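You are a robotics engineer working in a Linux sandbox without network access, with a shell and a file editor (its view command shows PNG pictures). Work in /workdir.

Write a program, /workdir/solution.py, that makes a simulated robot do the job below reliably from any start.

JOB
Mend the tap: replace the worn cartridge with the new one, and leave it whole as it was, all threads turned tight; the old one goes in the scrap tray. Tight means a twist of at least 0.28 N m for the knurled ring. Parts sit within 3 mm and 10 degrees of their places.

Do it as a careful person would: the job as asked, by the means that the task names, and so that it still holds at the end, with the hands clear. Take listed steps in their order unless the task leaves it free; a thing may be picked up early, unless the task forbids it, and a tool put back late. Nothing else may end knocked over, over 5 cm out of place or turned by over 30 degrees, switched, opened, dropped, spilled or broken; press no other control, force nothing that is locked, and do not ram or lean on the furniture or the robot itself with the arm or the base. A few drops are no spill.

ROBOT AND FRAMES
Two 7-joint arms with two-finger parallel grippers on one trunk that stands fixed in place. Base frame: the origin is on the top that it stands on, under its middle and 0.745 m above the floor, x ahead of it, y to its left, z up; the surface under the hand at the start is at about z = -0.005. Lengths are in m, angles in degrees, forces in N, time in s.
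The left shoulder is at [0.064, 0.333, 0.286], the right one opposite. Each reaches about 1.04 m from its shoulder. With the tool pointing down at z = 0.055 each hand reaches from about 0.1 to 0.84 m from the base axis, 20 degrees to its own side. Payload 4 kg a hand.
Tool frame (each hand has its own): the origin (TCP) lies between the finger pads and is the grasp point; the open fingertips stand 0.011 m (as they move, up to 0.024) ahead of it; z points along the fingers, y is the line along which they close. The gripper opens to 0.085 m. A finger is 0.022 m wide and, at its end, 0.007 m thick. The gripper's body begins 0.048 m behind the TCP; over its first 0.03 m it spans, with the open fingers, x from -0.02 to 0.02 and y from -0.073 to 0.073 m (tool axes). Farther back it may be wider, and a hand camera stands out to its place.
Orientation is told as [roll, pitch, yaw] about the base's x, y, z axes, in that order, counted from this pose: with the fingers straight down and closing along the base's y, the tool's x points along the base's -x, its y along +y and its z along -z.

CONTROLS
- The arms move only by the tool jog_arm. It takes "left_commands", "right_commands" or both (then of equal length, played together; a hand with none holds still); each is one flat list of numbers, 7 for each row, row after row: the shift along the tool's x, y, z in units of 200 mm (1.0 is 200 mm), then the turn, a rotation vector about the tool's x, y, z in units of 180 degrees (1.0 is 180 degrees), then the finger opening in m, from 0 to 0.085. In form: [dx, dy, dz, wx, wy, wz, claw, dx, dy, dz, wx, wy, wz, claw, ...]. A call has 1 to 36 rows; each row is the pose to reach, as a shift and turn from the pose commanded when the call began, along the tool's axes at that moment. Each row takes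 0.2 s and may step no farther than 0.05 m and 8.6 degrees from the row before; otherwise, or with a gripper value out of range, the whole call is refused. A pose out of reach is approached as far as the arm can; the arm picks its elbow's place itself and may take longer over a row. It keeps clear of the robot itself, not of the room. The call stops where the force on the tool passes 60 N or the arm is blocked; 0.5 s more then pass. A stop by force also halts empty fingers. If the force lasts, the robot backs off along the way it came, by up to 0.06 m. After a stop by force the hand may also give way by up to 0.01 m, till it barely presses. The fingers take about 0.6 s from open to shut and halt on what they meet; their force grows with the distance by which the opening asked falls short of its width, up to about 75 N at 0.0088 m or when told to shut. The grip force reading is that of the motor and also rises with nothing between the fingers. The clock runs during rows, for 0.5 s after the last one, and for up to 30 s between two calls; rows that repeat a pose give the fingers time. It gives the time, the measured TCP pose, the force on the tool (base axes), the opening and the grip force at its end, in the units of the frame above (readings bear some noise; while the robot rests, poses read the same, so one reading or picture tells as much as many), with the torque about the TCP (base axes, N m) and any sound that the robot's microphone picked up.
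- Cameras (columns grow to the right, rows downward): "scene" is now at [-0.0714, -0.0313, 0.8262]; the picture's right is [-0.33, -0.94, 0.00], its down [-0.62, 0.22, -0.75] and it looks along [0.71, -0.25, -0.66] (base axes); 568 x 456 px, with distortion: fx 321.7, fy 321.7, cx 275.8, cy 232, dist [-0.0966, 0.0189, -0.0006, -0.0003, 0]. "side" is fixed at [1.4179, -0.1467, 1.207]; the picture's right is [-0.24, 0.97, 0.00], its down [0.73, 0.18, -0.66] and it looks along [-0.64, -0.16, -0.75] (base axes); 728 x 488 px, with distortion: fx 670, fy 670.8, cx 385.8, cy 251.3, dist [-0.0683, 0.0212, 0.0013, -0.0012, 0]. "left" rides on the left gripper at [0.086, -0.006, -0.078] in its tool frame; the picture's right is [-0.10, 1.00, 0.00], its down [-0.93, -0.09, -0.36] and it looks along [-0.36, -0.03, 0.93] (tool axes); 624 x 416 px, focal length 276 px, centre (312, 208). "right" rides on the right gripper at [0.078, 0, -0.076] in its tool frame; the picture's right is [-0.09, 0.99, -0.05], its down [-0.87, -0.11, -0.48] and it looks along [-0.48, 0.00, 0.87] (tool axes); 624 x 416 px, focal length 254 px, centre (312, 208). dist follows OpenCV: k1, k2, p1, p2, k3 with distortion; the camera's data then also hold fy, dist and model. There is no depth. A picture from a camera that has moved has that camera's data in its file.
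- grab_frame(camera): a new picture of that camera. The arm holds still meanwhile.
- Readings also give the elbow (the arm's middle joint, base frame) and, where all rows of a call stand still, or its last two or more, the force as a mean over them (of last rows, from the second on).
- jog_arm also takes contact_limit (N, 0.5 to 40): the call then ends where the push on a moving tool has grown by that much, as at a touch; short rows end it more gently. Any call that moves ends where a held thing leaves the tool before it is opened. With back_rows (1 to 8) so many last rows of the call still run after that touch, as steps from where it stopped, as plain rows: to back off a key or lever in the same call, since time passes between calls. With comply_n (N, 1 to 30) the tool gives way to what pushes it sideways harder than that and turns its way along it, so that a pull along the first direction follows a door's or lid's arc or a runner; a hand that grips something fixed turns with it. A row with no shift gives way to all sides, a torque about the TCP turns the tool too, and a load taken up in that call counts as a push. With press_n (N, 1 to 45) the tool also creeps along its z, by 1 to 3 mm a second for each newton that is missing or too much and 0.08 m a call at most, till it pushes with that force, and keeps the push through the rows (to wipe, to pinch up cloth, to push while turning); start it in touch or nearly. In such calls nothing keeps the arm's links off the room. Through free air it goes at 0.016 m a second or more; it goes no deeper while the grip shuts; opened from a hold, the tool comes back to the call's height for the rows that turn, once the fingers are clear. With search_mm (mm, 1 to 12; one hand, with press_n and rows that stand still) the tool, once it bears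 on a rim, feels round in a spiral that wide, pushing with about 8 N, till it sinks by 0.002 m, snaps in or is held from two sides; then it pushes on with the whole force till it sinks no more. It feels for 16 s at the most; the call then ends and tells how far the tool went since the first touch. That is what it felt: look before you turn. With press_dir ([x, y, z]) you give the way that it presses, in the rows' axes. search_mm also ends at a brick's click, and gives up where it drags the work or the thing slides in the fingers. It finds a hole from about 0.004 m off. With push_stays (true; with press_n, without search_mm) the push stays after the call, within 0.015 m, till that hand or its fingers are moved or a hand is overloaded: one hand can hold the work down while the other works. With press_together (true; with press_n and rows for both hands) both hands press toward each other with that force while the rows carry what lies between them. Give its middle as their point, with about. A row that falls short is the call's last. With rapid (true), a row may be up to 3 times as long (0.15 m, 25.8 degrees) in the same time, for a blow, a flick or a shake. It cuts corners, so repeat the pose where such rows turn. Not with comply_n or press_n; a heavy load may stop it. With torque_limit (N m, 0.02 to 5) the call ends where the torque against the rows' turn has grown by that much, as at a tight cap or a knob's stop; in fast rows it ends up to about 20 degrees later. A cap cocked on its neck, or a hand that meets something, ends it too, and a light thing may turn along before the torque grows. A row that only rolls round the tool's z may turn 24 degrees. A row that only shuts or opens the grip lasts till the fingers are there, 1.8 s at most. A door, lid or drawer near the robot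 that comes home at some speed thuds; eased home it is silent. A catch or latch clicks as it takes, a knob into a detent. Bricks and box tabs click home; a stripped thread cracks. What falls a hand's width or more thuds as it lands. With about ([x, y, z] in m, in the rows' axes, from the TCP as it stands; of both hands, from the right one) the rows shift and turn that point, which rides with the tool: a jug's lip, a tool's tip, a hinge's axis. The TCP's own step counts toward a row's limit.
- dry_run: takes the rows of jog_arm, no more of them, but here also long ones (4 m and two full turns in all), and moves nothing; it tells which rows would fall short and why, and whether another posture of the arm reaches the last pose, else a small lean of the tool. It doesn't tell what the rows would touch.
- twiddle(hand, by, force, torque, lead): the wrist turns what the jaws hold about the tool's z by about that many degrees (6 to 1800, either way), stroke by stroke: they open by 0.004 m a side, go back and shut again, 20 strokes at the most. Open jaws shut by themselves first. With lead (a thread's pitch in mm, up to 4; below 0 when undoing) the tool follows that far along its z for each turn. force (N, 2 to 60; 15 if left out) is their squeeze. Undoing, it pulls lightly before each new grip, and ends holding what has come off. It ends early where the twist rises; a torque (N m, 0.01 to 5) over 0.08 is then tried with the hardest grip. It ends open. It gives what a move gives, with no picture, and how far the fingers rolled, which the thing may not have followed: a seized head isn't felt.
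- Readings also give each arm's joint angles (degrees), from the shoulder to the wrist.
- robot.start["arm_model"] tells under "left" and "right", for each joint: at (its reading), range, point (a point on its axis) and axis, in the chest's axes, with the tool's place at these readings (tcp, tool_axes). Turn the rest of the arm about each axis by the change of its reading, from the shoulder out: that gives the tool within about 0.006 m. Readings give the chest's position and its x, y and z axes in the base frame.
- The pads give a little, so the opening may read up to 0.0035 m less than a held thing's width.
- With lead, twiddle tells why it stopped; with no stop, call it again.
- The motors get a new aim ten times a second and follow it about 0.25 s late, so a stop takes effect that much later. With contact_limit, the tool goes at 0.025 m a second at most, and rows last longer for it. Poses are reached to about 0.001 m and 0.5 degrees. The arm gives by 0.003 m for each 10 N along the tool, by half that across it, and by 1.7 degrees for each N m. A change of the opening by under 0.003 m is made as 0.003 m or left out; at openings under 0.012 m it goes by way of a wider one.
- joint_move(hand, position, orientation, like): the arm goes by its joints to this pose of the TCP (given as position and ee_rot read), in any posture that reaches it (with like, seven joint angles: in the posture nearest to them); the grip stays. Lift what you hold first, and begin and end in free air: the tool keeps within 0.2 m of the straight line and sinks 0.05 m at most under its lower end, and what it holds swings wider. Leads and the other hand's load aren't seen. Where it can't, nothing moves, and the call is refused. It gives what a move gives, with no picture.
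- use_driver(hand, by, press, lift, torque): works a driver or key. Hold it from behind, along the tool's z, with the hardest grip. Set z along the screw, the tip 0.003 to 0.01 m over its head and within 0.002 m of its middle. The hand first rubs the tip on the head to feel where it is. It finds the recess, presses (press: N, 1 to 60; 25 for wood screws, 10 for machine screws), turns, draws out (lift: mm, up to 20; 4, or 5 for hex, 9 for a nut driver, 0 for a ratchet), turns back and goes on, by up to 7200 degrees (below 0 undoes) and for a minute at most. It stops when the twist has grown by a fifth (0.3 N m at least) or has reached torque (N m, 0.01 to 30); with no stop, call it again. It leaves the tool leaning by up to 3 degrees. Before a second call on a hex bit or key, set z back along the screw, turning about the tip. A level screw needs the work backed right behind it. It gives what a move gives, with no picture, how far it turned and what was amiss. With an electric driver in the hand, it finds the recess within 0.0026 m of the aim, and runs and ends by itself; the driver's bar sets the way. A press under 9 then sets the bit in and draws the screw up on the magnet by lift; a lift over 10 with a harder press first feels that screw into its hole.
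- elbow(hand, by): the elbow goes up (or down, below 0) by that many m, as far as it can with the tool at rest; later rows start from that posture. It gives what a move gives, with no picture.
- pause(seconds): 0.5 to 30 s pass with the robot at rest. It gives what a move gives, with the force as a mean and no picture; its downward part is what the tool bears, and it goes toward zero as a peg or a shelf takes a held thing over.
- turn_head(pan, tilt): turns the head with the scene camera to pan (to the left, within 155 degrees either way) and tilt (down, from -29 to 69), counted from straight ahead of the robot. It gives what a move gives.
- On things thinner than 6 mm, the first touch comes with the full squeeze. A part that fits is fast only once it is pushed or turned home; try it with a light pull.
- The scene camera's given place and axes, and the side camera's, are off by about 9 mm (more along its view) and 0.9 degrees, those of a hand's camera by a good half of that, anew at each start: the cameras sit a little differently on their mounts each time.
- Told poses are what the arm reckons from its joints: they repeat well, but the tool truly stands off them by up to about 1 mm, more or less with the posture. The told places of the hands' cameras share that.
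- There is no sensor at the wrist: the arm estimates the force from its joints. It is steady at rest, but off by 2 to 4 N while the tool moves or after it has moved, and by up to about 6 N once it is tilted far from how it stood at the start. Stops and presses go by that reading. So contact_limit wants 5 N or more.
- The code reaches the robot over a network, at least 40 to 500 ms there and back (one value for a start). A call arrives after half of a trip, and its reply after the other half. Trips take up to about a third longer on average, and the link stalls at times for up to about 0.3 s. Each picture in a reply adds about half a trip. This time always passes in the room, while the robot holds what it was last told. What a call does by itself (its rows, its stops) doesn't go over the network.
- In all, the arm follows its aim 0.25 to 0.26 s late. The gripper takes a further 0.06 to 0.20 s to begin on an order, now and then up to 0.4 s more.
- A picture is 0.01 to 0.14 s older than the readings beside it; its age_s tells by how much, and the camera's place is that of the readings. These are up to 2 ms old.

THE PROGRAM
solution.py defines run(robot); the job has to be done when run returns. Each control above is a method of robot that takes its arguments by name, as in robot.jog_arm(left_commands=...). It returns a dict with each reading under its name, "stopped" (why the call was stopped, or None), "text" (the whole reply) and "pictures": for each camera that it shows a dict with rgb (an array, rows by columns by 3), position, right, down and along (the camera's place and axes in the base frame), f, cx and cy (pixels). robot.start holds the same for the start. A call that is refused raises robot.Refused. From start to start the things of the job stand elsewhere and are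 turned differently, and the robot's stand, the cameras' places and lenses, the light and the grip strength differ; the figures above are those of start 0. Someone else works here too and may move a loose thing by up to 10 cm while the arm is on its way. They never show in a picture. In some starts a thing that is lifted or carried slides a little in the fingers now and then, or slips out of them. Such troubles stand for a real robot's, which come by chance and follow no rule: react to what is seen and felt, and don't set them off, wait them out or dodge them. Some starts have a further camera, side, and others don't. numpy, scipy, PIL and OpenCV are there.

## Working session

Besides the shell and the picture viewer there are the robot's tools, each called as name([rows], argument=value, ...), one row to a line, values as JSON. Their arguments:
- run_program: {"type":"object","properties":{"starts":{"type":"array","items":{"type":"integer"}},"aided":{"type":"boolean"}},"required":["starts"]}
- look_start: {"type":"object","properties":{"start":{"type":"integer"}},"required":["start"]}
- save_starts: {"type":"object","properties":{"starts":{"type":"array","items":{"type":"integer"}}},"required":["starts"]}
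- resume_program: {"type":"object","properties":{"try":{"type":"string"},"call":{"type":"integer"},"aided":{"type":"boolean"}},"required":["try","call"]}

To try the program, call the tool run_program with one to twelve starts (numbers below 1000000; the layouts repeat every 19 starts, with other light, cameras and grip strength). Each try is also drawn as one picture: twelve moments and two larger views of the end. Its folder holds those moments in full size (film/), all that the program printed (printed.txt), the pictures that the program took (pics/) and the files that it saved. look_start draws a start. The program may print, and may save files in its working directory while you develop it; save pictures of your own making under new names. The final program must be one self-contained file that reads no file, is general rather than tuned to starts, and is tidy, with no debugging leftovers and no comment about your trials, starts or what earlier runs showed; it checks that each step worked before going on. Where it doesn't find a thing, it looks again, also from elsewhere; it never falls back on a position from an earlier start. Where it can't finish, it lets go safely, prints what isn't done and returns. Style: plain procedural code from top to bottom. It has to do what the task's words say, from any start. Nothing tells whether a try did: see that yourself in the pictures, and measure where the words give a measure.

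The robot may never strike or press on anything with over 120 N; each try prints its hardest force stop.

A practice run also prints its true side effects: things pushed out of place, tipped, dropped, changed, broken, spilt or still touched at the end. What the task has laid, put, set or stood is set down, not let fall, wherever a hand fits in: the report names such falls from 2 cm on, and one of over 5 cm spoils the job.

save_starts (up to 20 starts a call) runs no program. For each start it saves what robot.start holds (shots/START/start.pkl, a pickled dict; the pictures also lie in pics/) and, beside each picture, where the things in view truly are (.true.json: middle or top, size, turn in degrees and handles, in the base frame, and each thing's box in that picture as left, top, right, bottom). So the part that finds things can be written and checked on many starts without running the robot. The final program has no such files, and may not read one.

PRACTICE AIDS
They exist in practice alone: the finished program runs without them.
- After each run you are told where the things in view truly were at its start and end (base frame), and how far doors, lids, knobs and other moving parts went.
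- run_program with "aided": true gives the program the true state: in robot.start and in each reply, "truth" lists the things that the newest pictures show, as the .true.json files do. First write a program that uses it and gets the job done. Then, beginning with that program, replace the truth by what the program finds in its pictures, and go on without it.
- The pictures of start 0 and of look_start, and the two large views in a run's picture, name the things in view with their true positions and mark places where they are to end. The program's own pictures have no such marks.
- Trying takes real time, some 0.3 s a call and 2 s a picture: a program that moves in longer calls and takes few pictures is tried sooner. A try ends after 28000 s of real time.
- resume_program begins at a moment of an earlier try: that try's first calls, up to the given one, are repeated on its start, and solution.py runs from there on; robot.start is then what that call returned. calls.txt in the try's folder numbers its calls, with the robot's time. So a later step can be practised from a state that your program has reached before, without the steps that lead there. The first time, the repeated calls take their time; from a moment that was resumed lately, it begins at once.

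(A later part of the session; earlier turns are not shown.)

```bash
cd /workdir && cmp solution.py old/solution_046.py && sed -n 296,595p src/job.py
```

```text
    wound = abs(wrist_angle(job.arm, place, yaw_and_lean(frame)[0])) + slant(frame)
    return room - 0.00002 * wound - 0.003 * max(wound - 155, wrist_bend(job.arm, way[2], frame) - 112, 0)


# ---------------------------------------------------------------- handling parts

def open_for(job, part):
    return max(part.width * job.tap.scale / 1000 + PLAY, 0.028)


def grip_place(job, part, place, foot):
    """Where the TCP is when it holds a part from above whose foot is at this height over the mat."""
    return at(place, level(job.tap, foot + part.grip) + tip_length(part.width * job.tap.scale / 1000))


def hand_pose(grasp, middle, axes):
    """A grasp tells the hand's pose in the part's own frame, counted from the part's middle."""
    return middle + axes @ grasp.place, axes @ grasp.frame


def come_over(job, part, tcp, yaw):
    """Stand with the fingertips just above a part that is to be held at tcp."""
    move(job.arm, tcp + [0, 0, (part.height - part.grip + 14) / 1000], yaw, UPRIGHT, step=0.025, rest=1)


def squeeze(job, part, tcp, yaw):
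    """Sink round a part with care and shut the fingers; tells whether the part is between them."""
    if touch_down(job.arm, tcp[2]):
        raise Trouble("the fingers came down on something")
    move_exactly(job.arm, tcp, yaw)
    widths = np.array([part.width] + [across for _, across in part.waists]) * job.tap.scale / 1000
    return abs(grip(job.arm, SHUT) - widths).min() < 0.004


def hold(job, name, yaw):
    """Note that the fingers hold a part from above, turned by this yaw against it."""
    place = grip_place(job, PARTS[name], [0, 0], -PARTS[name].height / 2) - [0, 0, job.tap.floor]
    job.arm.held = SimpleNamespace(name=name, width=width(job.arm), place=place, frame=tool_axes(yaw))


def resting_pose(job, foot):
    """The best pose of the hand for its load to rest at this place, on whichever face is nearest to being down."""
    arm, tap, grasp = job.arm, job.tap, job.arm.held
    things, choices = obstacles(job, above=foot[2] - tap.floor + 0.003), []
    held_yaw, held_lean = yaw_and_lean(grasp.frame)
    held_lean = held_lean * np.clip(wrap(slant(grasp.frame), 90), -25, 25) / max(slant(grasp.frame), 1)
    for turned in range(-180, 180, 6):
        yaw, wanted = tap.yaw + turned + held_yaw, turn([0, 0, tap.yaw + turned]) @ held_lean
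        lean = lean_to_reach(arm, foot + [0, 0, 0.045], yaw, -grasp.place @ grasp.frame, wanted)
        axes = tool_axes(yaw, lean) @ grasp.frame.T
        middle = foot + DOWN * body_points(tap, grasp.name, np.zeros(3), axes)[:, 2].min()
        amiss = 0.001 * np.linalg.norm(lean - wanted) + 0.0005 * abs(turned) * (grasp.name == "lever")
        choices.append((access(job, things, grasp, middle, axes) - amiss, hand_pose(grasp, middle, axes)))
    return max(choices, key=MERIT)[1]


def set_down(job, foot):
    """Lower the held part till it rests at this place, and tell how much higher than expected that was."""
    tcp, frame = resting_pose(job, foot)
    yaw, lean = yaw_and_lean(frame)
    hover(job, tcp, yaw)
    move(job.arm, tcp + [0, 0, 0.022], yaw, lean, step=0.025, rest=1)
    if not touch_down(job.arm, foot[2]):
        raise Trouble(f"the {job.arm.held.name} found nothing to rest on")
    ease(job.arm)
    return position(job.arm)[2] - tcp[2]


def park(job):
    """Stand the held part on the mat; the lever lies as it did on the tap."""
    arm, grasp, room = job.arm, job.arm.held, job.room
    place = free_place(job, grasp.name)
    job.room = room * (apart(job.mat, place) > 0.03)        # if this fails, the next try goes elsewhere
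    set_down(job, at(place, job.tap.floor))
    job.room = room
    thing = SimpleNamespace(place=place, yaw=bearing((arm.aim[1] @ grasp.frame.T)[:, 0]))
    let_go(arm)
    if not still_there(job, grasp.name, thing, 0.012):
        raise Trouble(f"the {grasp.name} does not stand where it was put")
    job.loose[grasp.name] = thing


def fetch(job, name):
    """Pick a part off the mat, upright and centred between the fingers. One that stands awkwardly is moved first."""
    arm, part = job.arm, PARTS[name]
    for _ in range(4):
        rise(job)
        arm.opening = WIDE
        thing = locate(job, name)
        tcp, yaws = grip_place(job, part, thing.place, 0), grip_yaws(job, name, thing)
        del job.loose[name]
        if not yaws:
            stand_up(job, name, *standing(job, name, thing))
            continue
        hover(job, tcp, yaws[0])
        arm.opening = min(part.size / 1000 + 0.03, WIDE)
        come_over(job, part, tcp, yaws[0])
        if still_there(job, name, thing, 0.005):
            break
        job.loose[name] = thing
    else:
        del job.loose[name]
        raise Trouble(f"the {name} does not stand where it was seen")
    for yaw in yaws:
        grip(arm, open_for(job, part))
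        if not squeeze(job, part, tcp, yaw):
            raise Trouble(f"the fingers missed the {name}")
    hold(job, name, yaws[-1] - thing.yaw)
    shift(arm, 0.02, 0.005)


# ---------------------------------------------------------------- parts that have fallen

def examine(job, name, place, views, known):
    """Look at a place from all round, and tell how surely the part lies there, with its middle and its axes."""
    way, views = outward(job.arm, place), list(views)
    for offset in (0.13 * heading(way + 90), 0.1 * heading(way), 0.13 * heading(way - 90), 0):
        with suppress(Trouble):
            views.append(without(job, look_down_on(job, place + offset), known))
    score, middle, axes = find_pose(views, name, place, job.tap)
    if name != "new cartridge":     # the others were on the tap at first: what showed here then is something else
        before = [softened(view, 0.5) for view in job.first_views]
        score -= max(pose_scores(before, name, middle[None], axes[None], job.tap)[0] + 0.05, 0)
    return score * has_colour(views, name, middle, axes, job.tap.scale), middle, axes


def find_fallen(job, name):
    """Look all over and around the mat for a part that lies anyhow, and tell its middle and its axes."""
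    rise(job)
    job.arm.opening = WIDE
    for other in sorted(set(job.loose) - {"worn cartridge"}):       # it may have knocked them aside
        with suppress(Trouble):
            locate(job, other)
    follow_tap(job)
    known = slab_lines(job.tap) + [points for item in job.loose.items() for points in outline(job, *item)]
    views = [without(job, look_down_on(job, place, 0.36, (0, 0, -70, 70)[job.attempt % 4]), known)
             for place in on_tap(job.tap, box([110], (-180, 0, 180), [0]))]
    fits = []
    for rank, place in enumerate(likely_places(views, job.first_views, job.tap, job.mat)):
        score, middle, axes = examine(job, name, place, views, known)
        fits.append((score * 0.9 ** rank, middle, axes))
        if fits[-1][0] > (0.13 if job.attempt < 2 else 0.18):
            break
    score, middle, axes = max(fits, key=MERIT)
    if score < 0.085:
        raise Trouble(f"the {name} is not to be found")
    return middle, axes


def grasps(tap, name, pitches, depths):
    """Ways to hold a part: coming at these angles from its top, with the fingertips so many mm past its waist."""
    waists = [(across, [0, 0, z], turn([0, 0, a])) for z, across in PARTS[name].waists for a in range(0, 360, 15)]
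    if name == "lever":
        waists += [(20, handle_points([62], [0], [0])[0], turn([0, 0, a])) for a in (0, 180)]
    body = body_points(tap, name, np.zeros(3), np.eye(3))
    for (across, waist, axes), pitch, depth in product(waists, pitches, depths):
        opening, frame = across * tap.scale / 1000, axes @ turn([0, pitch, 0]) @ FINGERS_DOWN
        place = (waist - middle_of(name)) * tap.scale / 1000 + frame[:, 2] * (depth / 1000 - tip_length(opening))
        if all(clearance(body, opening + more, place, frame) > 0 for more in (0.002, PLAY)):
            yield SimpleNamespace(name=name, width=opening, place=place, frame=frame, depth=depth)


def best_grasps(job, name, middle, axes):
    """The best ways to take a part in this pose, with their merits: roomy, deep, steep, and best from its top."""
    ground = body_points(job.tap, name, middle, axes)[:, 2].min()
    things, choices = obstacles(job, above=ground - job.tap.floor + 0.003), []
    for grasp in grasps(job.tap, name, range(0, 360, 15), (9, 5, 1.5)):
        place, frame = hand_pose(grasp, middle, axes)
        if slant(frame) < 50 and all(in_reach(job.arm, place - back * frame[:, 2], frame) for back in (0, 0.06)):
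            low = max(ground + 0.0012 - place[2] - (hand_points(grasp.width) @ frame[2]).min(), 0)
            merit = 0.0003 * grasp.depth - 0.0001 * slant(frame) + 0.005 * (slant(grasp.frame) < 35) - 3 * low
            merit -= 0.005 * sum(np.linalg.norm(twist_between(frame, failed)) < 40 for failed in job.failed_ways)
            choices.append((merit + access(job, things, grasp, middle, axes), grasp))
    kinds = {(grasp.width, grasp.depth, round(slant(grasp.frame))): (merit, grasp)
             for merit, grasp in sorted(choices, key=MERIT) if merit > -0.015}
    if not kinds:
        raise Trouble(f"the hand can't get at the {name}")
    return sorted(kinds.values(), key=MERIT, reverse=True)[:16]


def take(arm, grasp, place):
    """Go gently along the fingers to a place, and shut them on a part."""
    way = arm.aim[1][:, 2]
    blocked = creep(arm, way, place) and way @ (place - position(arm)) > 0.004
    slide(arm, way * (way @ (position(arm) - arm.aim[0])), 0.005)
    if blocked or abs(grip(arm, SHUT) - grasp.width) > 0.004:
        grip(arm, grasp.width + PLAY)
        slide(arm, -0.06 * way, 0.015)
        raise Trouble(f"the fingers missed the {grasp.name}")
    arm.held = altered(grasp, width=width(arm))


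def pick_up(job, grasp, middle, axes):
    """Come down gently on a part in this pose and lift it. If that fails, the next try prefers another way."""
    arm = job.arm
    place, frame = hand_pose(grasp, middle, axes)
    back, (yaw, lean) = place - 0.06 * frame[:, 2], yaw_and_lean(frame)
    high = at(back, headroom(job, back))
    job.failed_ways.append(frame)
    travel(job, high, yaw, lean_to_reach(arm, high, lean=lean))
    arm.opening = grasp.width + PLAY
    move(arm, back, yaw, lean, contact_limit=15)
    move_exactly(arm, back, yaw, lean)
    take(arm, grasp, place)
    job.failed_ways.clear()
    slide(arm, back - place, 0.006)


def meeting_axes(giver, first, second):
    """How a part is turned as it changes hands: the two lean alike toward each other, across the chest."""
    ways = [first.frame[:, 2], second.frame[:, 2]]
    half = np.degrees(np.arccos(np.clip(ways[0] @ ways[1], -1, 1))) / 2
    wanted = [turn([-side * half, 0, 0]) @ DOWN for side in (giver.side, -giver.side)]
    cameras = first.frame[:, 0] + 1.1 * second.frame[:, 0]
    return Rotation.align_vectors(wanted + [[1, 0, 0]], ways + [cameras], [1, 1, 0.005])[0].as_matrix()


def hands_gap(giver, first, second):
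    """The least room between two hands that come to and leave these grasps; below 0 if the wrists can't do it."""
    if first.frame[:, 2] @ second.frame[:, 2] > 0.3:
        return -1
    ahead = meeting_axes(giver, first, second)[0]
    gap = 0.01 if min(ahead @ first.frame[:, 0], ahead @ second.frame[:, 0]) > -0.4 else -1
    for still, moving in ((first, second), (second, first)):
        points = still.place + hand_points(still.width) @ still.frame.T
        for more, back in ((0, 0), (PLAY, 0), (PLAY, 0.025)):
            if gap > 0:
                place = moving.place - back * moving.frame[:, 2]
                gap = min(gap, clearance(points, moving.width + more, place, moving.frame))
    return gap


def plan_relay(job, first):
    """Grasps by which the other hand and then this one take a part over so that it ends held from its top.

    They are told after the room that they leave the hands. There are none where none are needed or none will do.
    """
    if slant(first.frame) < 35:
        return (0.01,)
    seconds = [(hands_gap(job.arm, first, second), second)
               for second in grasps(job.tap, first.name, range(90, 271, 15), [6])]
    seconds = sorted(seconds, key=MERIT, reverse=True)[:40]
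    plans = [(min(gap, hands_gap(job.helper, second, third)), second, third)
             for (gap, second), third in product(seconds, grasps(job.tap, first.name, [0], [5])) if gap > 0]
    return max([(-0.02,)] + [plan for plan in plans if plan[0] > 0.001], key=MERIT)


def hand_over(giver, taker, grasp):
    """Pass a part from hand to hand, high in front of the chest."""
    axes = meeting_axes(giver, giver.held, grasp)
    stages = (giver, giver.held, 0.1), (taker, grasp, 0.1), (giver, giver.held, 0), (taker, grasp, 0.06)
    for arm, wish, back in stages:
        place, frame = hand_pose(wish, MEETING, axes)
        taker.opening = grasp.width + PLAY
        move_exactly(arm, place - back * frame[:, 2], *yaw_and_lean(frame))
    take(taker, grasp, place)
    let_go(giver, 0.1)
    slide(taker, -0.1 * frame[:, 2], 0.015)


def turn_over(job, second, third):
    """Pass the held part to the other hand and back. If it is left in that hand, that sets it down."""
    arm, helper = job.arm, job.helper
    rise(job)
    swing(arm, 0)
    try:
        swing(helper, 0)
        hand_over(arm, helper, second)
        hand_over(helper, arm, third)
    finally:
        for each in (arm, helper):
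            with suppress(Trouble):
                move(each, high_place(each, 0), 180, UPRIGHT)
        if helper.held:
            with suppress(Trouble):
                swing(arm, 90 * arm.side)
                swing(helper, outward(helper, job.tap.place))
                park(altered(job, arm=helper))
        swing(helper, 90 * helper.side)
        swing(arm, outward(arm, job.tap.place))


def stand_up(job, name, middle, axes):
    """Take a part that lies anyhow, turn it over if need be, and stand it in a good place."""
    plans = [(merit, grasp, *plan_relay(job, grasp)) for merit, grasp in best_grasps(job, name, middle, axes)]
    _, grasp, _, *relay = max(plans, key=lambda plan: plan[0] + min(plan[2], 0.006))
    pick_up(job, grasp, middle, axes)
    if relay:
        turn_over(job, *relay)
    park(job)


# ---------------------------------------------------------------- taking the tap apart

def helper_side(job):
    """1 if the other arm is on the tap's left, -1 if on its right."""
    return np.sign(heading(job.tap.yaw + 90) @ (shoulder(job.helper) - shoulder(job.arm))[:2])


def hold_tap_down(job):
```

```bash
cd /workdir && cat src/seeing0.py && ls -t runs | head -40 && cat src/debug.py
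```

```text
# ---------------------------------------------------------------- pictures

def make_view(picture, fix=np.zeros(6)):
    """A picture with its camera; fix corrects the camera's told place (mm) and turn, in its own axes."""
    told = np.array([picture["right"], picture["down"], picture["along"]], float).T
    view = SimpleNamespace(rgb=np.array(picture["rgb"], np.float32), told=told,
                           told_place=np.array(picture["position"], float),
                           focal=np.array([picture["f"], picture.get("fy", picture["f"])]),
                           centre=np.array([picture["cx"], picture["cy"]]) - 0.5, dist=picture.get("dist"))
    view.clear = np.ones(view.rgb.shape[:2], np.float32)
    return refit(view, fix)


def refit(view, fix):
    view.place, view.frame = view.told_place + view.told @ fix[:3] / 1000, view.told @ turn(fix[3:])
    return view


def project(view, points):
    local = (np.asarray(points) - view.place) @ view.frame
    flat = local[..., :2] / np.maximum(local[..., 2:], 1e-4)
    if view.dist is not None:
        square = np.minimum((flat ** 2).sum(-1, keepdims=True), 2.0)
        flat = flat * (1 + view.dist[0] * square + view.dist[1] * square ** 2)
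    return np.clip(flat * view.focal + view.centre, -9000, 9000)


def unproject(view, pixels, z):
    """Where the rays through these pixels of a hand's camera meet the level z."""
    flat = (np.asarray(pixels, float) - view.centre) / view.focal
    rays = np.concatenate([flat, np.ones_like(flat[..., :1])], -1) @ view.frame.T
    return view.place + rays * (z - view.place[2]) / rays[..., 2:]


def sample(image, pixels):
    """The image's values at these pixels; 0 outside it."""
    listed = np.asarray(pixels, np.float32).reshape(-1, 2)
    padded = np.pad(listed, ((0, -len(listed) % 512), (0, 0))).reshape(-1, 512, 2)
    values = cv2.remap(image, padded, None, cv2.INTER_LINEAR)
    return values.reshape(-1, *image.shape[2:])[:len(listed)].reshape(*np.shape(pixels)[:-1], *image.shape[2:])
048_start198
048_start195
048_start201
048_start200
048_start199
048_start193
048_start202
048_start192
048_start194
048_start203
048_start196
048_start197
047_start186
047_start189
047_start182
047_start181
047_start184
047_start191
047_start190
047_start170
047_start183
047_start185
047_start188
047_start187
046_start175
046_start170
046_start178
046_start177
046_start172
046_start169
046_start171
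046_start180
046_start174
046_start173
046_start179
046_start176
045_start160
045_start158
045_start165
045_start167

# ---- development only
import time, pickle, json, sys
_T0=time.time(); _D={'n':0,'pics':0}
class _Spy:
    def __init__(s,robot,limit=1600,secs=5400):
        s._r=robot; s.start=robot.start; s.Refused=robot.Refused; s._limit=limit; s._secs=secs; s._log=open('log.txt','w'); s.truth=robot.start.get('truth'); s.last=robot.start; s.heard=[]
    def __getattr__(s,name):
        f=getattr(s._r,name)
        def g(**kw):
            if _D['n']-_D.get('n0',0)>s._limit or time.time()-_T0>s._secs: raise SystemExit('budget')
            r=f(**kw)
            if name!='dry_run': _D['n']+=1
            if r.get('heard'): s.heard.append(str(r['heard']))
            fr=sys._getframe(1); names=[]
            while fr and len(names)<6:
                if fr.f_code.co_name not in('ask','jog','stand','shift','try_step','_w','<module>','run','_run_code','_run_module_as_main','<listcomp>'): names.append(fr.f_code.co_name)
                fr=fr.f_back
            who='<'.join(names[:3])
            if name=='grab_frame':
                cam=kw['camera']; pic=dict(r['pictures'][cam]); pic['truth']=r.get('truth'); pic['read']={k:v for k,v in s.last.items() if k not in('pictures','text','truth')}; pic['cam']=cam; pic['who']=who; J=_D.get('job'); pic['state']=J and {k:getattr(J,k,None) for k in('tap','fix','loose','felt_offset')}
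                pickle.dump(pic,open('p%03d.pkl'%_D['n'],'wb')); line='%d pic %s %s'%(_D['n'],cam,who)
            elif name=='dry_run': line='dry '+r['text'][:200]
            else:
                s.last=r
                h=kw.get('hand') or ('left' if 'left_commands' in kw else 'right')
                ex={k:v for k,v in r.items() if not k.startswith(('left_','right_','chest','head','stopped')) and 'joints allow' not in k and k not in('pictures','text','truth','clock','arm_model')}
                line=' '.join(map(str,[_D['n'],who,'t',r['clock'],[round(1000*x,1) for x in r[h+'_position']],r[h+'_ee_rot'],'F',r[h+'_contact_force'],'T',r[h+'_torque'],'w',round(1000*r[h+'_gripper_width'],1),(r['stopped'] or '')[:60]+('(M)' if 'now the measured one' in r['text'] else ''),ex or ''])).replace(', ',' ')
                line+=' |q '+' '.join('%.0f'%x for x in r[h+'_joint angles'])
                if r.get('truth'): line+=' |'+' '.join('%s:%s/%.0f/%s'%(t['name'].split()[1 if t['name'].startswith('tap') else 0][:4],','.join('%.0f'%(1000*x) for x in t['centre']),t['yaw'],t['tilt']) for t in r['truth'] if 'centre' in t and 'leaf' not in t['name'] and 'board' not in t['name'])
            s._log.write(line+'\n'); s._log.flush()
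            return r
        return g

def _log(*a):
    _D['spy']._log.write('## '+' '.join(map(str,a)).replace('\n',' ')+'\n'); _D['spy']._log.flush()
def _wrap(name,show):
    f=globals()[name]
    def _w(*a,**k):
        r=f(*a,**k); _log(name,show(a,r)); return r
    globals()[name]=_w
np.set_printoptions(precision=4,suppress=True,linewidth=200)
_wrap('spot',lambda a,r:(a[2],r)); _wrap('find_round',lambda a,r:(a[1],r)); _wrap('find_lever',lambda a,r:r); _wrap('calibrate',lambda a,r:r); _wrap('track_slab',lambda a,r:r); _wrap('search_slab',lambda a,r:r)
_wrap('sound',lambda a,r:'off %.1f'%(1000*(r-a[2]))); _wrap('free_place',lambda a,r:(a[1],r)); _wrap('grip_yaws',lambda a,r:(a[1],r)); _wrap('feel_column',lambda a,r:a[0].felt_offset)
_wrap('still_there',lambda a,r:(a[1],r)); _wrap('likely_places',lambda a,r:np.round(r,3).tolist()); _wrap('examine',lambda a,r:(a[1],round(r[0],2),r[1],r[2][:,2],r[2][:,0]))
_wrap('pick_up',lambda a,r:'w%.3f d%s phi%.0f'%(a[1].width,a[1].depth,slant(a[1].frame)))
_wrap('find_leaflet',lambda a,r:r.mean(0))
_wrap('has_entered',lambda a,r:(round(1000*(position(a[0])[2]-a[1][2]),1),bool(r)))
_try=try_step
def try_step(job,title,*a):
    _D['job']=job; _log('STAGE',title,_D['n'],' '.join(_D['spy'].heard)); _D['spy'].heard.clear()
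    st={k:v for k,v in vars(job).items() if k not in('arm','helper')}; st['hand']=job.arm.hand; st['n']=_D['n']; st['opening']=job.arm.opening; st['model']={h.hand:h.model for h in(job.arm,job.helper)}
    pickle.dump(st,open('state%d.pkl'%[s[0] for s in STEPS].index(title),'wb'))
    return _try(job,title,*a)
_print=print
def print(*a): _print(*a,'[%d]'%_D['n']); _log('PRINT',*a)
_run=run
def run(robot):
    import traceback
    _D['spy']=robot=_Spy(robot)
    try:
        if '_RESUME' in globals():
            st=pickle.loads(_RESUME[1]); _D['n']=_D['n0']=st.pop('n'); robot.start=dict(robot.start,arm_model=st.pop('model')); job=SimpleNamespace(**st)
            job.arm=make_arm(robot,st['hand']); job.helper=make_arm(robot,'left' if st['hand']=='right' else 'right'); job.arm.opening=st['opening']
            for step in STEPS[_RESUME[0]:_RESUME[2]]:
                if not try_step(job,*step): print('gave up'); break
        else: _run(robot)
    except (Exception,SystemExit): print('CRASH',traceback.format_exc()[-700:])
    _log('END',' '.join(robot.heard),'real %.0f'%(time.time()-_T0))
```

```bash
cd /workdir && sed -n 1,75p src/motion.py && grep -n "def wrist_yaw" -A8 src/motion.py && grep -n "def wrist_angle" -A6 src/motion.py
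```

```text
"""Mend a mixer tap: take off its lever, dome and ring, swap the cartridge, and put it together again.

Lengths are in m, except for the models of the things, which are in mm and are scaled to what the camera sees.
A thing's own frame has u along the spout (or its handle or rib), v to the left of that, and z up from its foot.
"""
from contextlib import suppress
from functools import cache
from itertools import combinations, product
from operator import itemgetter
from types import SimpleNamespace

import cv2
import numpy as np
from scipy import ndimage
from scipy.optimize import differential_evolution, least_squares
from scipy.spatial import ConvexHull, cKDTree
from scipy.spatial.transform import Rotation

MERIT = itemgetter(0)       # choices are tuples that begin with how good they are
FINGERS_DOWN = np.diag([-1.0, 1.0, -1.0])
DOWN = np.array([0, 0, -1.0])
UPRIGHT = np.zeros(3)
UPPER_ARM, FOREARM, WRIST_TO_TCP = 0.421, 0.314, 0.31
WRIST_REACH = 0.705
SHUT, WIDE = 0.0, 0.085
PLAY = 0.014                # how much wider than a part the fingers stand to pass it
CLEAR_OF_ROOM = 0.45        # height at which a hand passes over everything on the bench
CLEAR_OF_TAP = 0.225        # height above the mat at which a hand and its load pass over the tap
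MEETING = np.array([0.48, 0, CLEAR_OF_ROOM])        # where a part passes from hand to hand

SLAB_BACK, SLAB_FRONT, SLAB_SIDE, SLAB_TOP = -49.5, 109.5, 99.4, 28.3
MAT = (0.32, 0.65)
LEAFLET = np.array([(-90, -210, 266), (96, -210, 0), (96, 210, 0), (-90, 210, 266)], float)
DOTS = np.array([[8.0, -4.8, 161.8], [8.0, 4.8, 161.8]])
PITCH = 0.0015
THREAD = 5.5                # how far the ring sinks from its seat as it is screwed down
STROKE = 176
TIGHT = 0.5                 # N m; well over the twist asked for, since the reading is coarse

# size: outer diameter; width: between the pads; grip: of the fingertips above the foot; seat: of the foot on the tap;
# travel: how far it is lifted to come free; period: the turn after which the fingers fit it again;
# section: radius and height of the corners of its round body; waists: height and width where it can be held anyhow.
CARTRIDGE = dict(size=35, height=72, seat=78.5, travel=45, waists=[(15, 35), (44, 24)],
                 section=[(0, 0), (17.3, 0), (17.3, 30), (12, 30), (12, 52), (5.5, 52), (5.5, 72), (0, 72)])
PARTS = {
    "lever": SimpleNamespace(size=41, height=23.5, width=41, grip=3, seat=138, travel=21, period=180,
                             colours=["grey"], waists=[(3, 41), (11, 41)],
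                             section=[(0, 0), (20.5, 0), (20.5, 21), (0, 23.5)]),
    "dome": SimpleNamespace(size=48, height=20, width=48, grip=2.5, seat=115, travel=21, period=15,
                            colours=["grey"], waists=[(8, 48)],
                            section=[(21.7, 0), (24, 0), (24, 14), (18.2, 20.3), (13, 20.3), (13, 18), (21.7, 14)]),
    "ring": SimpleNamespace(size=41, height=17.5, width=40, grip=3, seat=115.5, travel=24, period=15,
                            colours=["brass"], waists=[(11, 40)],
                            section=[(12.5, 0), (17.3, 0), (17.3, 5.5), (20.2, 5.5), (20.2, 17.6), (12.5, 17.6)]),
    "worn cartridge": SimpleNamespace(width=24, grip=40, period=15, colours=["grey", "brass"], **CARTRIDGE),
    "new cartridge": SimpleNamespace(width=9, grip=55, period=90, colours=["blue"], **CARTRIDGE),
}


class Trouble(Exception):
    """A step did not work."""


def altered(record, **changes):
    return SimpleNamespace(**{**vars(record), **changes})


# ---------------------------------------------------------------- geometry

def heading(degrees):
    return np.array([np.cos(np.radians(degrees)), np.sin(np.radians(degrees))])


def bearing(vector):
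    return np.degrees(np.arctan2(vector[1], vector[0]))
268:def wrist_yaw(arm, place, angle=0.0):
269-    return outward(arm, place) + 180 + angle
270-
271-
272-def in_reach(arm, place, frame):
273-    wrist = place - WRIST_TO_TCP * frame[:, 2] - shoulder(arm)
274-    return np.hypot(*wrist[:2]) > 0.255 + 0.28 * wrist[2] and np.linalg.norm(wrist) < WRIST_REACH
275-
276-
263:def wrist_angle(arm, place, yaw):
264-    """How far from the middle of its travel the wrist stands with the tool at this place and yaw."""
265-    return wrap(yaw - outward(arm, place) - 180)
266-
267-
268-def wrist_yaw(arm, place, angle=0.0):
269-    return outward(arm, place) + 180 + angle
```

```bash
cd /workdir && ls runs/046_start174 runs/048_start193 && cat runs/046_start174/printed.txt | cut -c1-600 && head -5 runs/046_start174/calls.txt | cut -c1-400; wc -l runs/046_start174/calls.txt; cat lg.sh g.sh h.sh
```

```text
runs/046_start174:
calls.txt
film
film.png
pics
printed.txt
solution.py

runs/048_start193:
calls.txt
film
film.png
pics
printed.txt
solution.py
The tap is mended, and the worn cartridge is in the tray.
1 4.1 s jog_arm
2 11.3 s joint_move
3 13.9 s joint_move
4 16.4 s joint_move
5 18.9 s joint_move
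486 runs/046_start174/calls.txt
#!/bin/bash
# lg.sh run from to things
d=$(ls -d runs/$1* | head -1); python3 - "$d" "$2" "$3" "$4" <<'P'
import sys,re
d,a,b,th=sys.argv[1:5]; n=0
for l in open(d+'/log.txt'):
    l=l.rstrip()
    if l[0].isdigit(): n=int(l.split()[0])
    if not int(a)<=n<=int(b): continue
    p=l.split(' |'); o=p[0]
    o=re.sub(r'stopped in row (\d+) \(\w+ hand\): the ',r'STOP\1 ',o).replace('on the tool changed by as much as','')
    if 'q' in th.split(',') and len(p)>1: o+=' '+p[1]
    if len(p)>2: o+=' '+' '.join(x for x in p[2].split() if x.split(':')[0] in th.split(','))
    print(o)
P
#!/bin/bash
./lg.sh $1 $2 $3 $4 | grep -v " pic \|raise_elbow\|look_down_on\|<swing\|swing<\|ease<\|find_round\|find_lever" | sed -E 's/ T \[[^]]*\]//; s/ t [0-9.]+//; s/np.float64//g; s/array//g; s/namespace//; s/([0-9])\.[0-9]([] ])/\1\2/g; s/force on the tool changed//' | cut -c1-${5:-170}; echo
#!/bin/bash
./lg.sh $1 $2 $3 $4 | grep -v " pic \|ease<\|raise_elbow\|look_down_on\|find_round\|find_lever" | sed -E 's/ t [0-9.]+//; s/np.float64//g; s/array//g; s/namespace//; s/force on the tool changed?//; s/ T \[[^ ]+ [^ ]+ ([^]]+)\]/ T\1/; s/([0-9]\.[0-9]{4})[0-9]+/\1/g' | sed "s/ *{'stops so far': [0-9]*}//" | cut -c1-${5:-185}
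```

```bash
cd /workdir && for n in 3 22 41 60 79 98 117 136 155 174 193; do for d in runs/*_start$n; do [ -f $d/log.txt ] && echo $d $(grep -c "dome:" $d/log.txt) $(wc -l < $d/log.txt); done; done 2>/dev/null; tail -3 runs/047_start186/log.txt | cut -c1-500; grep -n "work_yaw" src/job.py
```

```text
runs/020_start3 0 6
runs/021_start3 0 300
runs/025_start22 0 493
runs/028_start41 0 355
runs/036_start98 0 519
runs/041_start136 0 475
runs/042_start155 0 572
## find_lever (array([ 0.4592, -0.2485]), np.float64(-26.553098169207566), np.float64(0.5551824554319513))
## PRINT The tap is mended, and the worn cartridge is in the tray.
## END  real 1478
119:def work_yaw(job, way=0):
139:        hover(job, job.tap.place, work_yaw(job), UPRIGHT)
213:    hover(job, job.tap.place, work_yaw(job), UPRIGHT)
740:    yaw = work_yaw(job, -90 * helper_side(job))
```

```bash
cd /workdir && grep -n "STAGE" runs/042_start155/log.txt | cut -c1-100; awk '/STAGE take the dome off/,/STAGE unscrew/' runs/042_start155/log.txt | grep -v "raise_elbow" | cut -c1-190 | head -50
```

```text
12:## STAGE measure the tap 7 
56:## STAGE take the lever off 35 
111:## STAGE take the dome off 86 pop
166:## STAGE unscrew the ring 137 pop
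257:## STAGE put the worn cartridge in the tray 222 
321:## STAGE put the new cartridge in 281 
373:## STAGE screw the ring tight 323 
474:## STAGE put the dome on 414 
522:## STAGE put the lever on 451 snap
566:## STAGE check the whole tap 485 snap
## STAGE take the dome off 86 pop
87 move<rise<travel t 187.4 [579.8 -278.9 228.3] [-0.1 -0.1 131.1] F [-0.4 0.7 1.3] T [-0.02 -0.1 -0.2] w 54.0   |q 10 32 7 77 -4 71 -51 |new:658,-180,38/135/0 chro:405,-301,125/41/0 leve:60
88 move<travel<hover t 189.7 [404.4 -301.1 227.4] [-0.2 -0.1 131.1] F [-1.2 1.9 0.5] T [-0.29 -0.14 -0.13] w 54.0   |q 11 10 8 111 -2 59 -51 |new:658,-180,38/135/0 chro:405,-301,125/41/0 lev
89 pic right look<follow_tap<take_off
## track_slab namespace(place=array([ 0.4045, -0.3014]), yaw=np.float64(-49.00974416906423), floor=np.float64(0.003051102879298766), scale=np.float64(0.9700205172098927))
90 move<take_off<put_aside t 193.2 [404.6 -300.8 227.7] [0.1 -0.2 49.8] F [-0.1 0.8 1.6] T [-0.13 0.03 -0.14] w 61.2   |q 20 10 18 111 -4 59 -130 |new:658,-180,38/135/0 knur:405,-301,118/41/
91 move<come_over<take_off t 194.8 [404.7 -301.4 170.0] [0.2 -0.2 50.0] F [-1.0 0.9 0.6] T [-0.19 -0.19 -0.08] w 61.2   |q 18 16 18 117 -7 48 -127 |new:658,-180,38/135/0 knur:405,-301,118/41
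92 slide<creep<touch_down t 198.2 [404.6 -301.1 138.2] [0.2 -0.2 50.0] F [-0.3 1.5 1.3] T [-0.18 -0.07 -0.02] w 61.2   |q 18 19 17 120 -9 42 -125 |new:658,-180,38/135/0 knur:405,-301,118/41/
93 move<move_exactly<squeeze t 199.8 [404.6 -301.1 138.3] [0.1 -0.2 50.0] F [-0.2 1.4 1.1] T [-0.18 -0.06 -0.02] w 61.2   |q 18 19 17 120 -9 42 -125 |new:658,-180,38/135/0 knur:405,-301,118/
94 grip<squeeze<take_off t 201.7 [404.9 -301.3 138.5] [0.0 -0.2 50.0] F [-0.1 1.1 1.5] T [-0.14 -0.05 -0.04] w 48.0   |q 18 19 17 120 -8 42 -125 |new:658,-180,38/135/0 knur:405,-301,118/41/0
95 slide<pull<lift_lightly t 203.5 [404.9 -301.3 138.5] [0.0 -0.2 50.0] F [-0.3 1.4 1.1] T [-0.19 -0.04 -0.04] w 48.0 stopped in row 5 (right hand): the force on the tool changed  |q 18 19 1
96 slide<ease<pull t 204.4 [404.9 -301.3 138.5] [0.0 -0.2 50.0] F [-0.2 1.3 1.0] T [-0.17 -0.03 -0.04] w 48.0   |q 18 19 17 120 -8 42 -125 |new:658,-180,38/135/0 knur:405,-301,118/41/0 chro:
97 slide<pull<lift_lightly t 206.3 [404.9 -301.3 138.5] [0.0 -0.2 50.0] F [-0.1 1.2 1.2] T [-0.17 0.0 -0.03] w 48.0 stopped in row 5 (right hand): the force on the tool changed  |q 18 19 17 
98 slide<ease<pull t 207.3 [404.9 -301.3 138.5] [0.0 -0.2 50.0] F [-0.1 1.4 1.2] T [-0.19 -0.02 -0.03] w 48.0   |q 18 19 17 120 -8 42 -125 |new:658,-180,38/135/0 knur:405,-301,118/41/0 chro:
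99 slide<pull<lift_lightly t 209.1 [404.9 -301.3 138.5] [0.0 -0.2 50.0] F [-0.1 1.1 1.3] T [-0.15 0.01 -0.05] w 48.0 stopped in row 5 (right hand): the force on the tool changed  |q 18 19 17
100 slide<ease<pull t 210.0 [404.9 -301.3 138.5] [0.0 -0.2 50.0] F [-0.1 1.1 1.3] T [-0.14 -0.03 -0.04] w 48.0   |q 18 19 17 120 -8 42 -125 |new:658,-180,38/135/0 knur:405,-301,118/41/0 chro
101 slide<lift_lightly<draw_out t 211.1 [404.9 -301.3 138.5] [0.0 -0.2 50.0] F [0.3 1.3 1.1] T [-0.16 0.0 -0.04] w 48.0   |q 18 19 17 120 -8 42 -125 |new:658,-180,38/135/0 knur:405,-301,118/
102 slide<swing<hold_tap_down t 212.0 [60.2 780.5 450.0] [0.1 -0.1 -90.1] F [-0.1 -0.2 0.0] T [-0.11 0.02 -0.08] w 0.0   |q -88 20 3 55 -1 105 1 |new:658,-180,38/135/0 knur:405,-301,118/41/0
103 swing<hold_tap_down<draw_out t 214.6 [312.8 702.0 450.3] [0.0 0.0 -124.1] F [-0.2 -1.9 0.4] T [0.29 -0.07 -0.08] w 0.0   |q -56 20 0 55 -0 105 0 |new:658,-180,38/135/0 knur:405,-301,118/
104 swing<hold_tap_down<draw_out t 217.1 [478.5 496.4 450.3] [-0.1 0.2 -158.2] F [-0.8 0.0 -0.9] T [0.01 -0.06 -0.01] w 0.0   |q -22 20 0 55 0 104 0 |new:658,-180,38/135/0 knur:405,-301,118/
105 swing<hold_tap_down<draw_out t 219.8 [499.3 233.5 449.8] [-0.2 -0.1 167.5] F [-0.3 -0.9 0.4] T [0.04 0.1 -0.01] w 0.0   |q 12 20 -1 55 0 105 -0 |new:658,-180,38/135/0 knur:405,-301,118/4
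106 move<hold_tap_down<draw_out t 224.3 [522.0 -200.2 383.2] [20.0 -33.8 -138.5] F [-1.3 -0.1 0.6] T [0.16 -0.15 0.21] w 0.0   |q 33 47 -3 33 -34 86 -84 |new:658,-180,38/135/0 knur:405,-301,
107 hold_tap_down<draw_out<take_off t 225.4 [521.8 -200.2 382.9] [19.9 -33.8 -138.5] F [-1.3 -0.3 0.8] T [0.18 -0.21 0.2] w 0.0  {'left hand out of reach approached as far as the arm can': '
108 move<hold_tap_down<draw_out t 228.7 [519.1 -201.3 130.4] [1.3 -32.7 -132.7] F [-1.1 -1.1 0.7] T [0.11 -0.07 -0.05] w 0.0   |q 35 67 -2 34 -31 83 -79 |new:658,-180,38/135/0 knur:405,-301,
109 hold_tap_down<draw_out<take_off t 229.8 [519.2 -201.2 130.5] [1.3 -32.7 -132.7] F [-0.9 -1.0 0.6] T [0.1 -0.04 -0.07] w 0.0  {'left hand out of reach approached as far as the arm can': '
110 move<hold_tap_down<draw_out t 232.3 [452.1 -259.3 62.8] [-3.9 -31.5 -131.3] F [-1.2 -2.1 0.6] T [0.21 -0.11 0.0] w 0.0   |q 43 73 -2 33 -30 79 -84 |new:658,-180,38/135/0 knur:405,-301,11
111 slide<creep<touch_down t 234.2 [452.7 -259.6 58.8] [-3.9 -31.5 -131.3] F [-1.2 -1.2 1.6] T [0.21 -0.1 -0.09] w 0.0 stopped in row 5 (left hand): the force on the tool changed   |q 43 73 
112 slide<creep<touch_down t 235.2 [452.6 -259.6 58.8] [-3.7 -31.5 -131.3] F [-0.3 -1.6 3.8] T [0.19 -0.15 -0.07] w 0.0   |q 43 73 -2 33 -30 79 -83 |new:658,-180,38/135/0 knur:405,-301,118/4
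113 slide<press<hold_tap_down t 237.0 [452.7 -259.6 58.7] [-3.5 -31.7 -131.5] F [-4.6 5.0 15.8] T [0.29 -0.08 -0.05] w 0.0   |q 42 73 -2 33 -30 79 -83 |new:658,-180,38/135/0 knur:405,-301,11
114 slide<press<hold_tap_down t 238.7 [452.8 -259.6 58.7] [-3.4 -31.9 -131.6] F [-8.3 10.8 27.5] T [0.4 -0.01 -0.04] w 0.0   |q 42 73 -2 33 -31 79 -83 |new:658,-180,38/135/0 knur:405,-301,11
115 slide<press<hold_tap_down t 240.1 [452.8 -259.6 58.6] [-3.4 -32.0 -131.7] F [-9.5 13.2 32.6] T [0.45 0.07 -0.06] w 0.0   |q 42 73 -2 33 -31 79 -83 |new:658,-180,38/135/0 knur:405,-301,11
116 slide<press<hold_tap_down t 241.3 [452.8 -259.5 58.6] [-3.1 -32.1 -131.9] F [-8.8 12.4 35.8] T [0.34 0.07 -0.09] w 0.0   |q 42 73 -2 34 -31 78 -82 |new:658,-180,38/135/0 knur:405,-301,11
117 slide<press<hold_tap_down t 242.3 [452.8 -259.6 58.6] [-3.0 -32.2 -132.0] F [-8.9 13.1 37.2] T [0.34 0.11 -0.11] w 0.0   |q 42 73 -2 34 -31 78 -82 |new:658,-180,38/135/0 knur:405,-301,11
118 slide<pull<draw_out t 246.6 [404.9 -301.3 158.9] [0.0 -0.2 50.0] F [-0.9 1.4 0.8] T [-0.25 -0.08 -0.32] w 48.0  {'heard': 'pop'} |q 19 17 18 118 -7 46 -127 |new:658,-180,38/135/0 knur:40
119 release_tap<draw_out<take_off t 247.7 [453.0 -259.8 58.6] [-3.0 -32.2 -132.0] F [-8.7 12.7 37.2] T [0.36 0.09 -0.14] w 0.0   |q 42 73 -2 34 -31 78 -82 |new:658,-180,38/135/0 knur:405,-30
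120 slide<ease<release_tap t 249.6 [452.0 -258.7 59.0] [-3.6 -31.6 -131.3] F [-0.3 -1.4 1.6] T [0.03 -0.09 -0.05] w 0.0   |q 42 73 -2 34 -30 78 -83 |new:658,-180,38/135/0 knur:405,-302,118/4
121 move<release_tap<draw_out t 250.6 [452.5 -259.7 63.1] [-3.6 -31.5 -131.4] F [-0.7 -0.9 0.3] T [0.17 -0.11 0.03] w 0.0   |q 43 73 -2 33 -30 79 -84 |new:658,-180,38/135/0 knur:405,-302,118
122 move<release_tap<draw_out t 252.2 [519.8 -200.9 131.2] [1.4 -32.2 -133.0] F [-0.7 -1.7 -0.2] T [0.13 -0.14 -0.04] w 0.0   |q 35 67 -2 33 -30 83 -79 |new:658,-180,38/135/0 knur:405,-302,1
123 move<release_tap<draw_out t 254.8 [520.1 -200.4 379.4] [19.4 -33.5 -138.2] F [-2.1 -0.8 -0.1] T [-0.03 -0.1 0.24] w 0.0   |q 33 47 -4 34 -32 85 -84 |new:658,-180,38/135/0 knur:405,-302,1
124 move<release_tap<draw_out t 258.8 [500.0 233.5 449.5] [0.1 0.1 -132.5] F [0.1 -0.9 0.1] T [-0.06 0.01 -0.1] w 0.0   |q 16 20 7 56 -2 104 -58 |new:658,-180,38/135/0 knur:405,-302,118/41/0
125 slide<swing<release_tap t 259.9 [500.1 233.3 449.4] [0.0 0.1 -132.6] F [-0.1 -0.9 -0.1] T [-0.05 0.0 -0.1] w 0.0   |q 16 20 7 56 -2 104 -58 |new:658,-180,38/135/0 knur:405,-302,118/41/0 
126 swing<release_tap<draw_out t 263.8 [478.0 496.5 450.0] [0.3 -0.1 -158.2] F [-0.9 -0.4 0.5] T [-0.03 -0.08 -0.03] w 0.0   |q -22 20 0 55 -0 105 0 |new:658,-180,38/135/0 knur:405,-302,118/
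127 swing<release_tap<draw_out t 266.4 [312.2 702.4 450.2] [0.4 -0.1 -124.0] F [0.4 -1.5 1.3] T [0.07 -0.02 0.03] w 0.0   |q -55 20 2 55 -1 105 1 |new:658,-180,38/135/0 knur:405,-302,118/41/
128 swing<release_tap<draw_out t 268.8 [59.7 780.2 450.2] [0.0 0.0 -90.2] F [-1.2 -1.0 0.2] T [0.16 -0.06 0.06] w 0.0   |q -88 20 4 55 -1 105 1 |new:658,-180,38/135/0 knur:405,-302,118/41/0 
## free_place ('dome', array([ 0.3716, -0.5174]))
129 move<rise<travel t 270.6 [404.1 -301.9 229.0] [0.0 -0.3 50.0] F [-0.7 0.5 0.9] T [-0.07 0.01 -0.2] w 48.0   |q 20 10 19 111 -4 59 -130 |new:658,-180,38/135/0 knur:405,-302,118/41/0 chro:
130 move<travel<hover t 274.3 [372.3 -517.6 227.6] [0.0 0.0 151.8] F [0.0 1.3 0.8] T [-0.21 0.15 -0.08] w 48.0   |q -17 13 17 108 -4 60 8 |new:658,-180,38/135/0 knur:405,-302,118/41/0 chro:3
131 move<set_down<park t 276.9 [372.4 -517.1 48.2] [0.0 0.0 151.7] F [-1.4 0.8 0.7] T [-0.09 -0.14 -0.06] w 48.0   |q -23 33 11 122 -13 27 16 |new:658,-180,38/135/0 knur:405,-302,118/41/0 ch
132 slide<creep<touch_down t 279.9 [373.0 -517.6 27.4] [0.0 0.0 151.7] F [-0.8 -0.3 1.9] T [0.05 -0.1 -0.09] w 48.0 stopped in row 11 (right hand): the force on the tool change  |q -24 36 10
133 slide<creep<touch_down t 280.9 [373.2 -517.7 27.4] [0.0 0.0 151.7] F [-1.2 -0.1 6.3] T [0.05 -0.03 -0.11] w 48.0   |q -24 36 10 122 -14 23 17 |new:658,-180,38/135/0 knur:405,-302,118/41/
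```

```bash
cd /workdir && awk '/STAGE put the dome on/,/STAGE put the lever on/' runs/042_start155/log.txt | grep -v "raise_elbow" | cut -c1-170 | head -70
```

```text
## STAGE put the dome on 414 
415 move<rise<fetch t 803.2 [405.4 -302.6 228.0] [0.0 0.1 131.9] F [-0.3 1.0 1.3] T [-0.24 -0.05 -0.18] w 28.3   |q 22 10 21 111 -4 59 -47 |new:407,-303,115/40/0 knur:406
416 move<travel<look_down_on t 805.3 [349.3 -437.9 228.1] [5.0 1.5 99.4] F [0.0 0.6 1.9] T [-0.01 0.17 -0.19] w 85.2   |q 11 9 33 114 -1 62 -59 |new:407,-303,115/40/0 knu
417 pic right look<look_down_on<locate
## find_lever (array([ 0.3834, -0.5129]), np.float64(28.457386494993614), np.float64(0.005515189698918452))
## find_round ('dome', (array([ 0.3716, -0.5182]), np.float64(0.7937067491557911)))
## spot ('dome', namespace(place=array([ 0.3716, -0.5182]), yaw=0))
## grip_yaws ('dome', [np.float64(195.0), np.float64(105.0)])
418 move<travel<hover t 809.9 [373.7 -518.7 228.3] [-0.1 -0.2 -164.5] F [-0.9 1.0 0.8] T [-0.14 -0.02 -0.17] w 85.2   |q -14 13 22 108 -6 60 53 |new:407,-303,115/40/0 knu
419 move<come_over<fetch t 812.3 [371.6 -517.9 58.3] [0.0 0.0 -165.0] F [0.0 0.5 1.6] T [-0.06 0.05 -0.07] w 78.5   |q -20 32 16 122 -17 29 63 |new:407,-303,115/40/0 knur
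420 pic right look<still_there<fetch
## still_there ('dome', np.True_)
421 grip<fetch<put_on t 814.1 [371.8 -517.9 58.6] [0.0 0.0 -165.0] F [-0.3 0.6 1.2] T [-0.07 -0.01 -0.07] w 60.4   |q -20 32 16 122 -17 29 63 |new:407,-303,115/40/0 chro:
422 slide<creep<touch_down t 817.4 [372.1 -517.8 27.4] [0.0 0.0 -165.0] F [0.3 1.5 1.2] T [-0.32 0.11 -0.05] w 60.4   |q -22 36 13 122 -19 24 65 |new:407,-303,115/40/0 ch
423 move<move_exactly<squeeze t 819.0 [372.2 -517.8 27.4] [0.0 0.0 -165.0] F [0.1 1.3 1.6] T [-0.3 0.07 -0.06] w 60.4   |q -22 36 13 122 -19 23 65 |new:407,-303,115/40/0 
424 move<move_exactly<squeeze t 820.5 [372.0 -518.5 27.2] [0.0 0.0 -165.0] F [0.7 1.3 1.0] T [-0.28 0.18 -0.07] w 60.4   |q -22 36 13 122 -19 23 65 |new:407,-303,115/40/0
425 grip<squeeze<fetch t 822.5 [371.6 -518.4 27.3] [0.1 0.0 -164.9] F [0.6 0.9 0.8] T [-0.18 0.18 -0.12] w 47.5   |q -22 36 13 123 -19 23 65 |new:407,-303,115/40/0 chro:3
426 grip<fetch<put_on t 823.8 [371.3 -518.7 26.0] [0.1 0.0 -165.0] F [0.9 1.0 0.8] T [-0.13 0.22 -0.1] w 60.4   |q -22 36 13 123 -19 23 65 |new:407,-303,115/40/0 chro:372
427 move<move_exactly<squeeze t 827.6 [371.5 -518.3 26.1] [-0.1 -0.1 104.9] F [1.2 1.0 0.9] T [-0.12 0.3 -0.06] w 60.4   |q -6 40 36 123 -46 32 2 |new:407,-303,115/40/0 c
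428 move<move_exactly<squeeze t 829.2 [371.9 -518.5 27.0] [-0.1 -0.1 104.9] F [0.8 0.6 1.2] T [-0.07 0.29 -0.13] w 60.4   |q -6 40 36 123 -46 32 2 |new:407,-303,115/40/0 
429 grip<squeeze<fetch t 831.1 [371.9 -518.5 27.1] [-0.1 -0.1 104.9] F [0.8 0.8 1.6] T [-0.09 0.3 -0.13] w 47.5   |q -6 40 36 123 -46 32 2 |new:407,-303,115/40/0 chro:372
430 slide<fetch<put_on t 832.7 [371.6 -518.3 47.6] [-0.1 -0.1 104.9] F [-0.5 1.2 0.0] T [-0.13 -0.01 -0.24] w 47.5   |q -3 38 41 123 -44 35 -0 |new:407,-303,115/40/0 chro
431 move<rise<travel t 835.4 [370.7 -517.7 229.3] [-0.1 -0.1 105.0] F [0.1 0.4 1.0] T [0.02 0.05 -0.33] w 47.5   |q 15 18 60 109 -18 63 -23 |new:407,-303,115/40/0 chro:37
432 move<travel<hover t 838.0 [405.5 -301.0 228.1] [0.0 -0.1 130.9] F [-0.9 0.1 0.2] T [0.0 -0.08 -0.15] w 47.5   |q 46 13 50 112 -12 60 -39 |new:407,-303,115/40/0 chro:4
433 pic right look<follow_tap<put_on
## track_slab namespace(place=array([ 0.4053, -0.3023]), yaw=np.float64(-49.04278983573324), floor=np.float64(0.003051102879298766), scale=np.float64(0.9700205172098927))
434 move<fit_on<put_on t 839.4 [405.3 -301.3 227.9] [0.0 -0.1 130.9] F [-0.8 0.1 0.4] T [0.01 -0.08 -0.15] w 47.5   |q 46 13 51 112 -12 60 -39 |new:407,-303,115/40/0 knur
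435 move<move_exactly<fit_on t 841.6 [405.7 -302.1 163.3] [-0.1 0.2 130.9] F [-0.3 1.6 1.3] T [-0.2 0.01 -0.1] w 47.5   |q 41 20 47 118 -19 49 -32 |new:407,-303,115/40/0 
436 slide<creep<touch_down t 844.8 [405.7 -302.0 139.7] [-0.1 0.2 130.9] F [0.4 1.2 1.6] T [-0.1 0.21 -0.03] w 47.5 stopped in row 12 (right hand): the force on the tool 
437 slide<creep<touch_down t 845.8 [406.0 -301.9 139.6] [-0.2 0.1 130.9] F [-0.3 1.1 5.8] T [-0.08 0.23 -0.03] w 47.5   |q 38 23 44 120 -22 45 -29 |new:407,-303,115/40/0 
## has_entered (np.float64(1.0), True)
438 slide<press<fit_on t 847.7 [405.5 -301.6 138.4] [-0.2 0.0 131.0] F [-6.3 2.3 27.9] T [0.0 0.32 -0.12] w 47.5  {'heard': 'snap'} |q 38 23 44 120 -23 45 -29 |new:407,-3
439 slide<press<fit_on t 849.1 [405.5 -301.6 138.4] [-0.2 0.0 131.0] F [-8.3 2.5 41.5] T [-0.15 0.49 -0.06] w 47.5   |q 38 23 44 121 -23 45 -29 |new:407,-303,115/40/0 knu
## has_entered (np.float64(-0.2), True)
440 slide<ease<put_on t 850.7 [405.5 -301.6 138.5] [-0.1 0.0 131.0] F [1.2 2.8 1.2] T [0.03 0.16 -0.08] w 47.5   |q 38 23 44 120 -22 45 -29 |new:407,-303,115/40/0 knur:40
441 grip<let_go<put_on t 852.2 [405.1 -302.5 138.6] [-0.1 0.1 131.0] F [-0.2 0.5 1.0] T [-0.07 0.01 -0.16] w 61.6   |q 38 23 44 121 -22 45 -29 |new:407,-303,115/40/0 knur
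442 slide<let_go<put_on t 853.5 [405.5 -302.9 178.2] [-0.2 0.1 131.0] F [0.9 1.3 0.4] T [-0.11 0.13 -0.32] w 61.6   |q 41 18 47 117 -17 51 -34 |new:407,-303,115/40/0 knur
443 move<rise<travel t 855.0 [405.6 -302.0 228.2] [-0.2 0.1 131.0] F [-0.6 1.1 1.2] T [-0.23 -0.16 -0.26] w 61.6   |q 44 13 48 112 -11 60 -40 |new:407,-303,115/40/0 knur:
444 move<travel<hover t 856.1 [405.6 -302.2 227.7] [-0.1 0.0 131.0] F [-0.7 1.0 1.1] T [-0.21 -0.18 -0.27] w 61.6   |q 44 13 48 112 -11 60 -40 |new:407,-303,115/40/0 knur
445 pic right look<follow_tap<check_seat
## track_slab namespace(place=array([ 0.4052, -0.3023]), yaw=np.float64(-49.041150973517084), floor=np.float64(0.003051102879298766), scale=np.float64(0.9700205172098927)
446 grip<sound<check_seat t 858.5 [405.6 -302.2 227.8] [-0.1 0.0 131.0] F [-0.6 1.0 1.2] T [-0.21 -0.17 -0.27] w 28.3   |q 44 13 48 112 -11 60 -40 |new:407,-303,115/40/0 
447 move<sound<check_seat t 859.8 [404.8 -302.4 175.9] [-0.1 0.0 131.0] F [-0.8 2.0 0.4] T [-0.27 0.0 -0.08] w 28.3   |q 40 18 46 117 -17 51 -34 |new:407,-303,115/40/0 kn
448 slide<creep<touch_down t 862.4 [406.0 -302.3 158.3] [-0.1 0.0 131.0] F [-0.8 1.5 1.8] T [-0.27 -0.05 -0.07] w 28.3 stopped in row 9 (right hand): the force on the too
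449 slide<creep<touch_down t 863.5 [406.0 -302.3 158.3] [-0.1 0.0 131.0] F [-1.8 1.4 6.3] T [-0.29 0.0 -0.07] w 28.3   |q 40 20 46 119 -20 48 -31 |new:407,-303,115/40/0 k
450 slide<ease<sound t 864.5 [406.0 -302.3 158.3] [-0.1 0.0 131.0] F [-0.6 1.5 1.4] T [-0.27 -0.02 -0.07] w 28.3   |q 40 20 46 119 -20 48 -31 |new:407,-303,115/40/0 knur:
## sound off 0.4
451 slide<check_seat<put_on t 865.6 [404.9 -302.6 188.2] [-0.2 0.1 131.0] F [0.1 0.4 1.0] T [0.03 0.02 -0.16] w 28.3   |q 43 17 48 116 -16 53 -35 |new:407,-303,115/40/0 k
## STAGE put the lever on 451 snap
```

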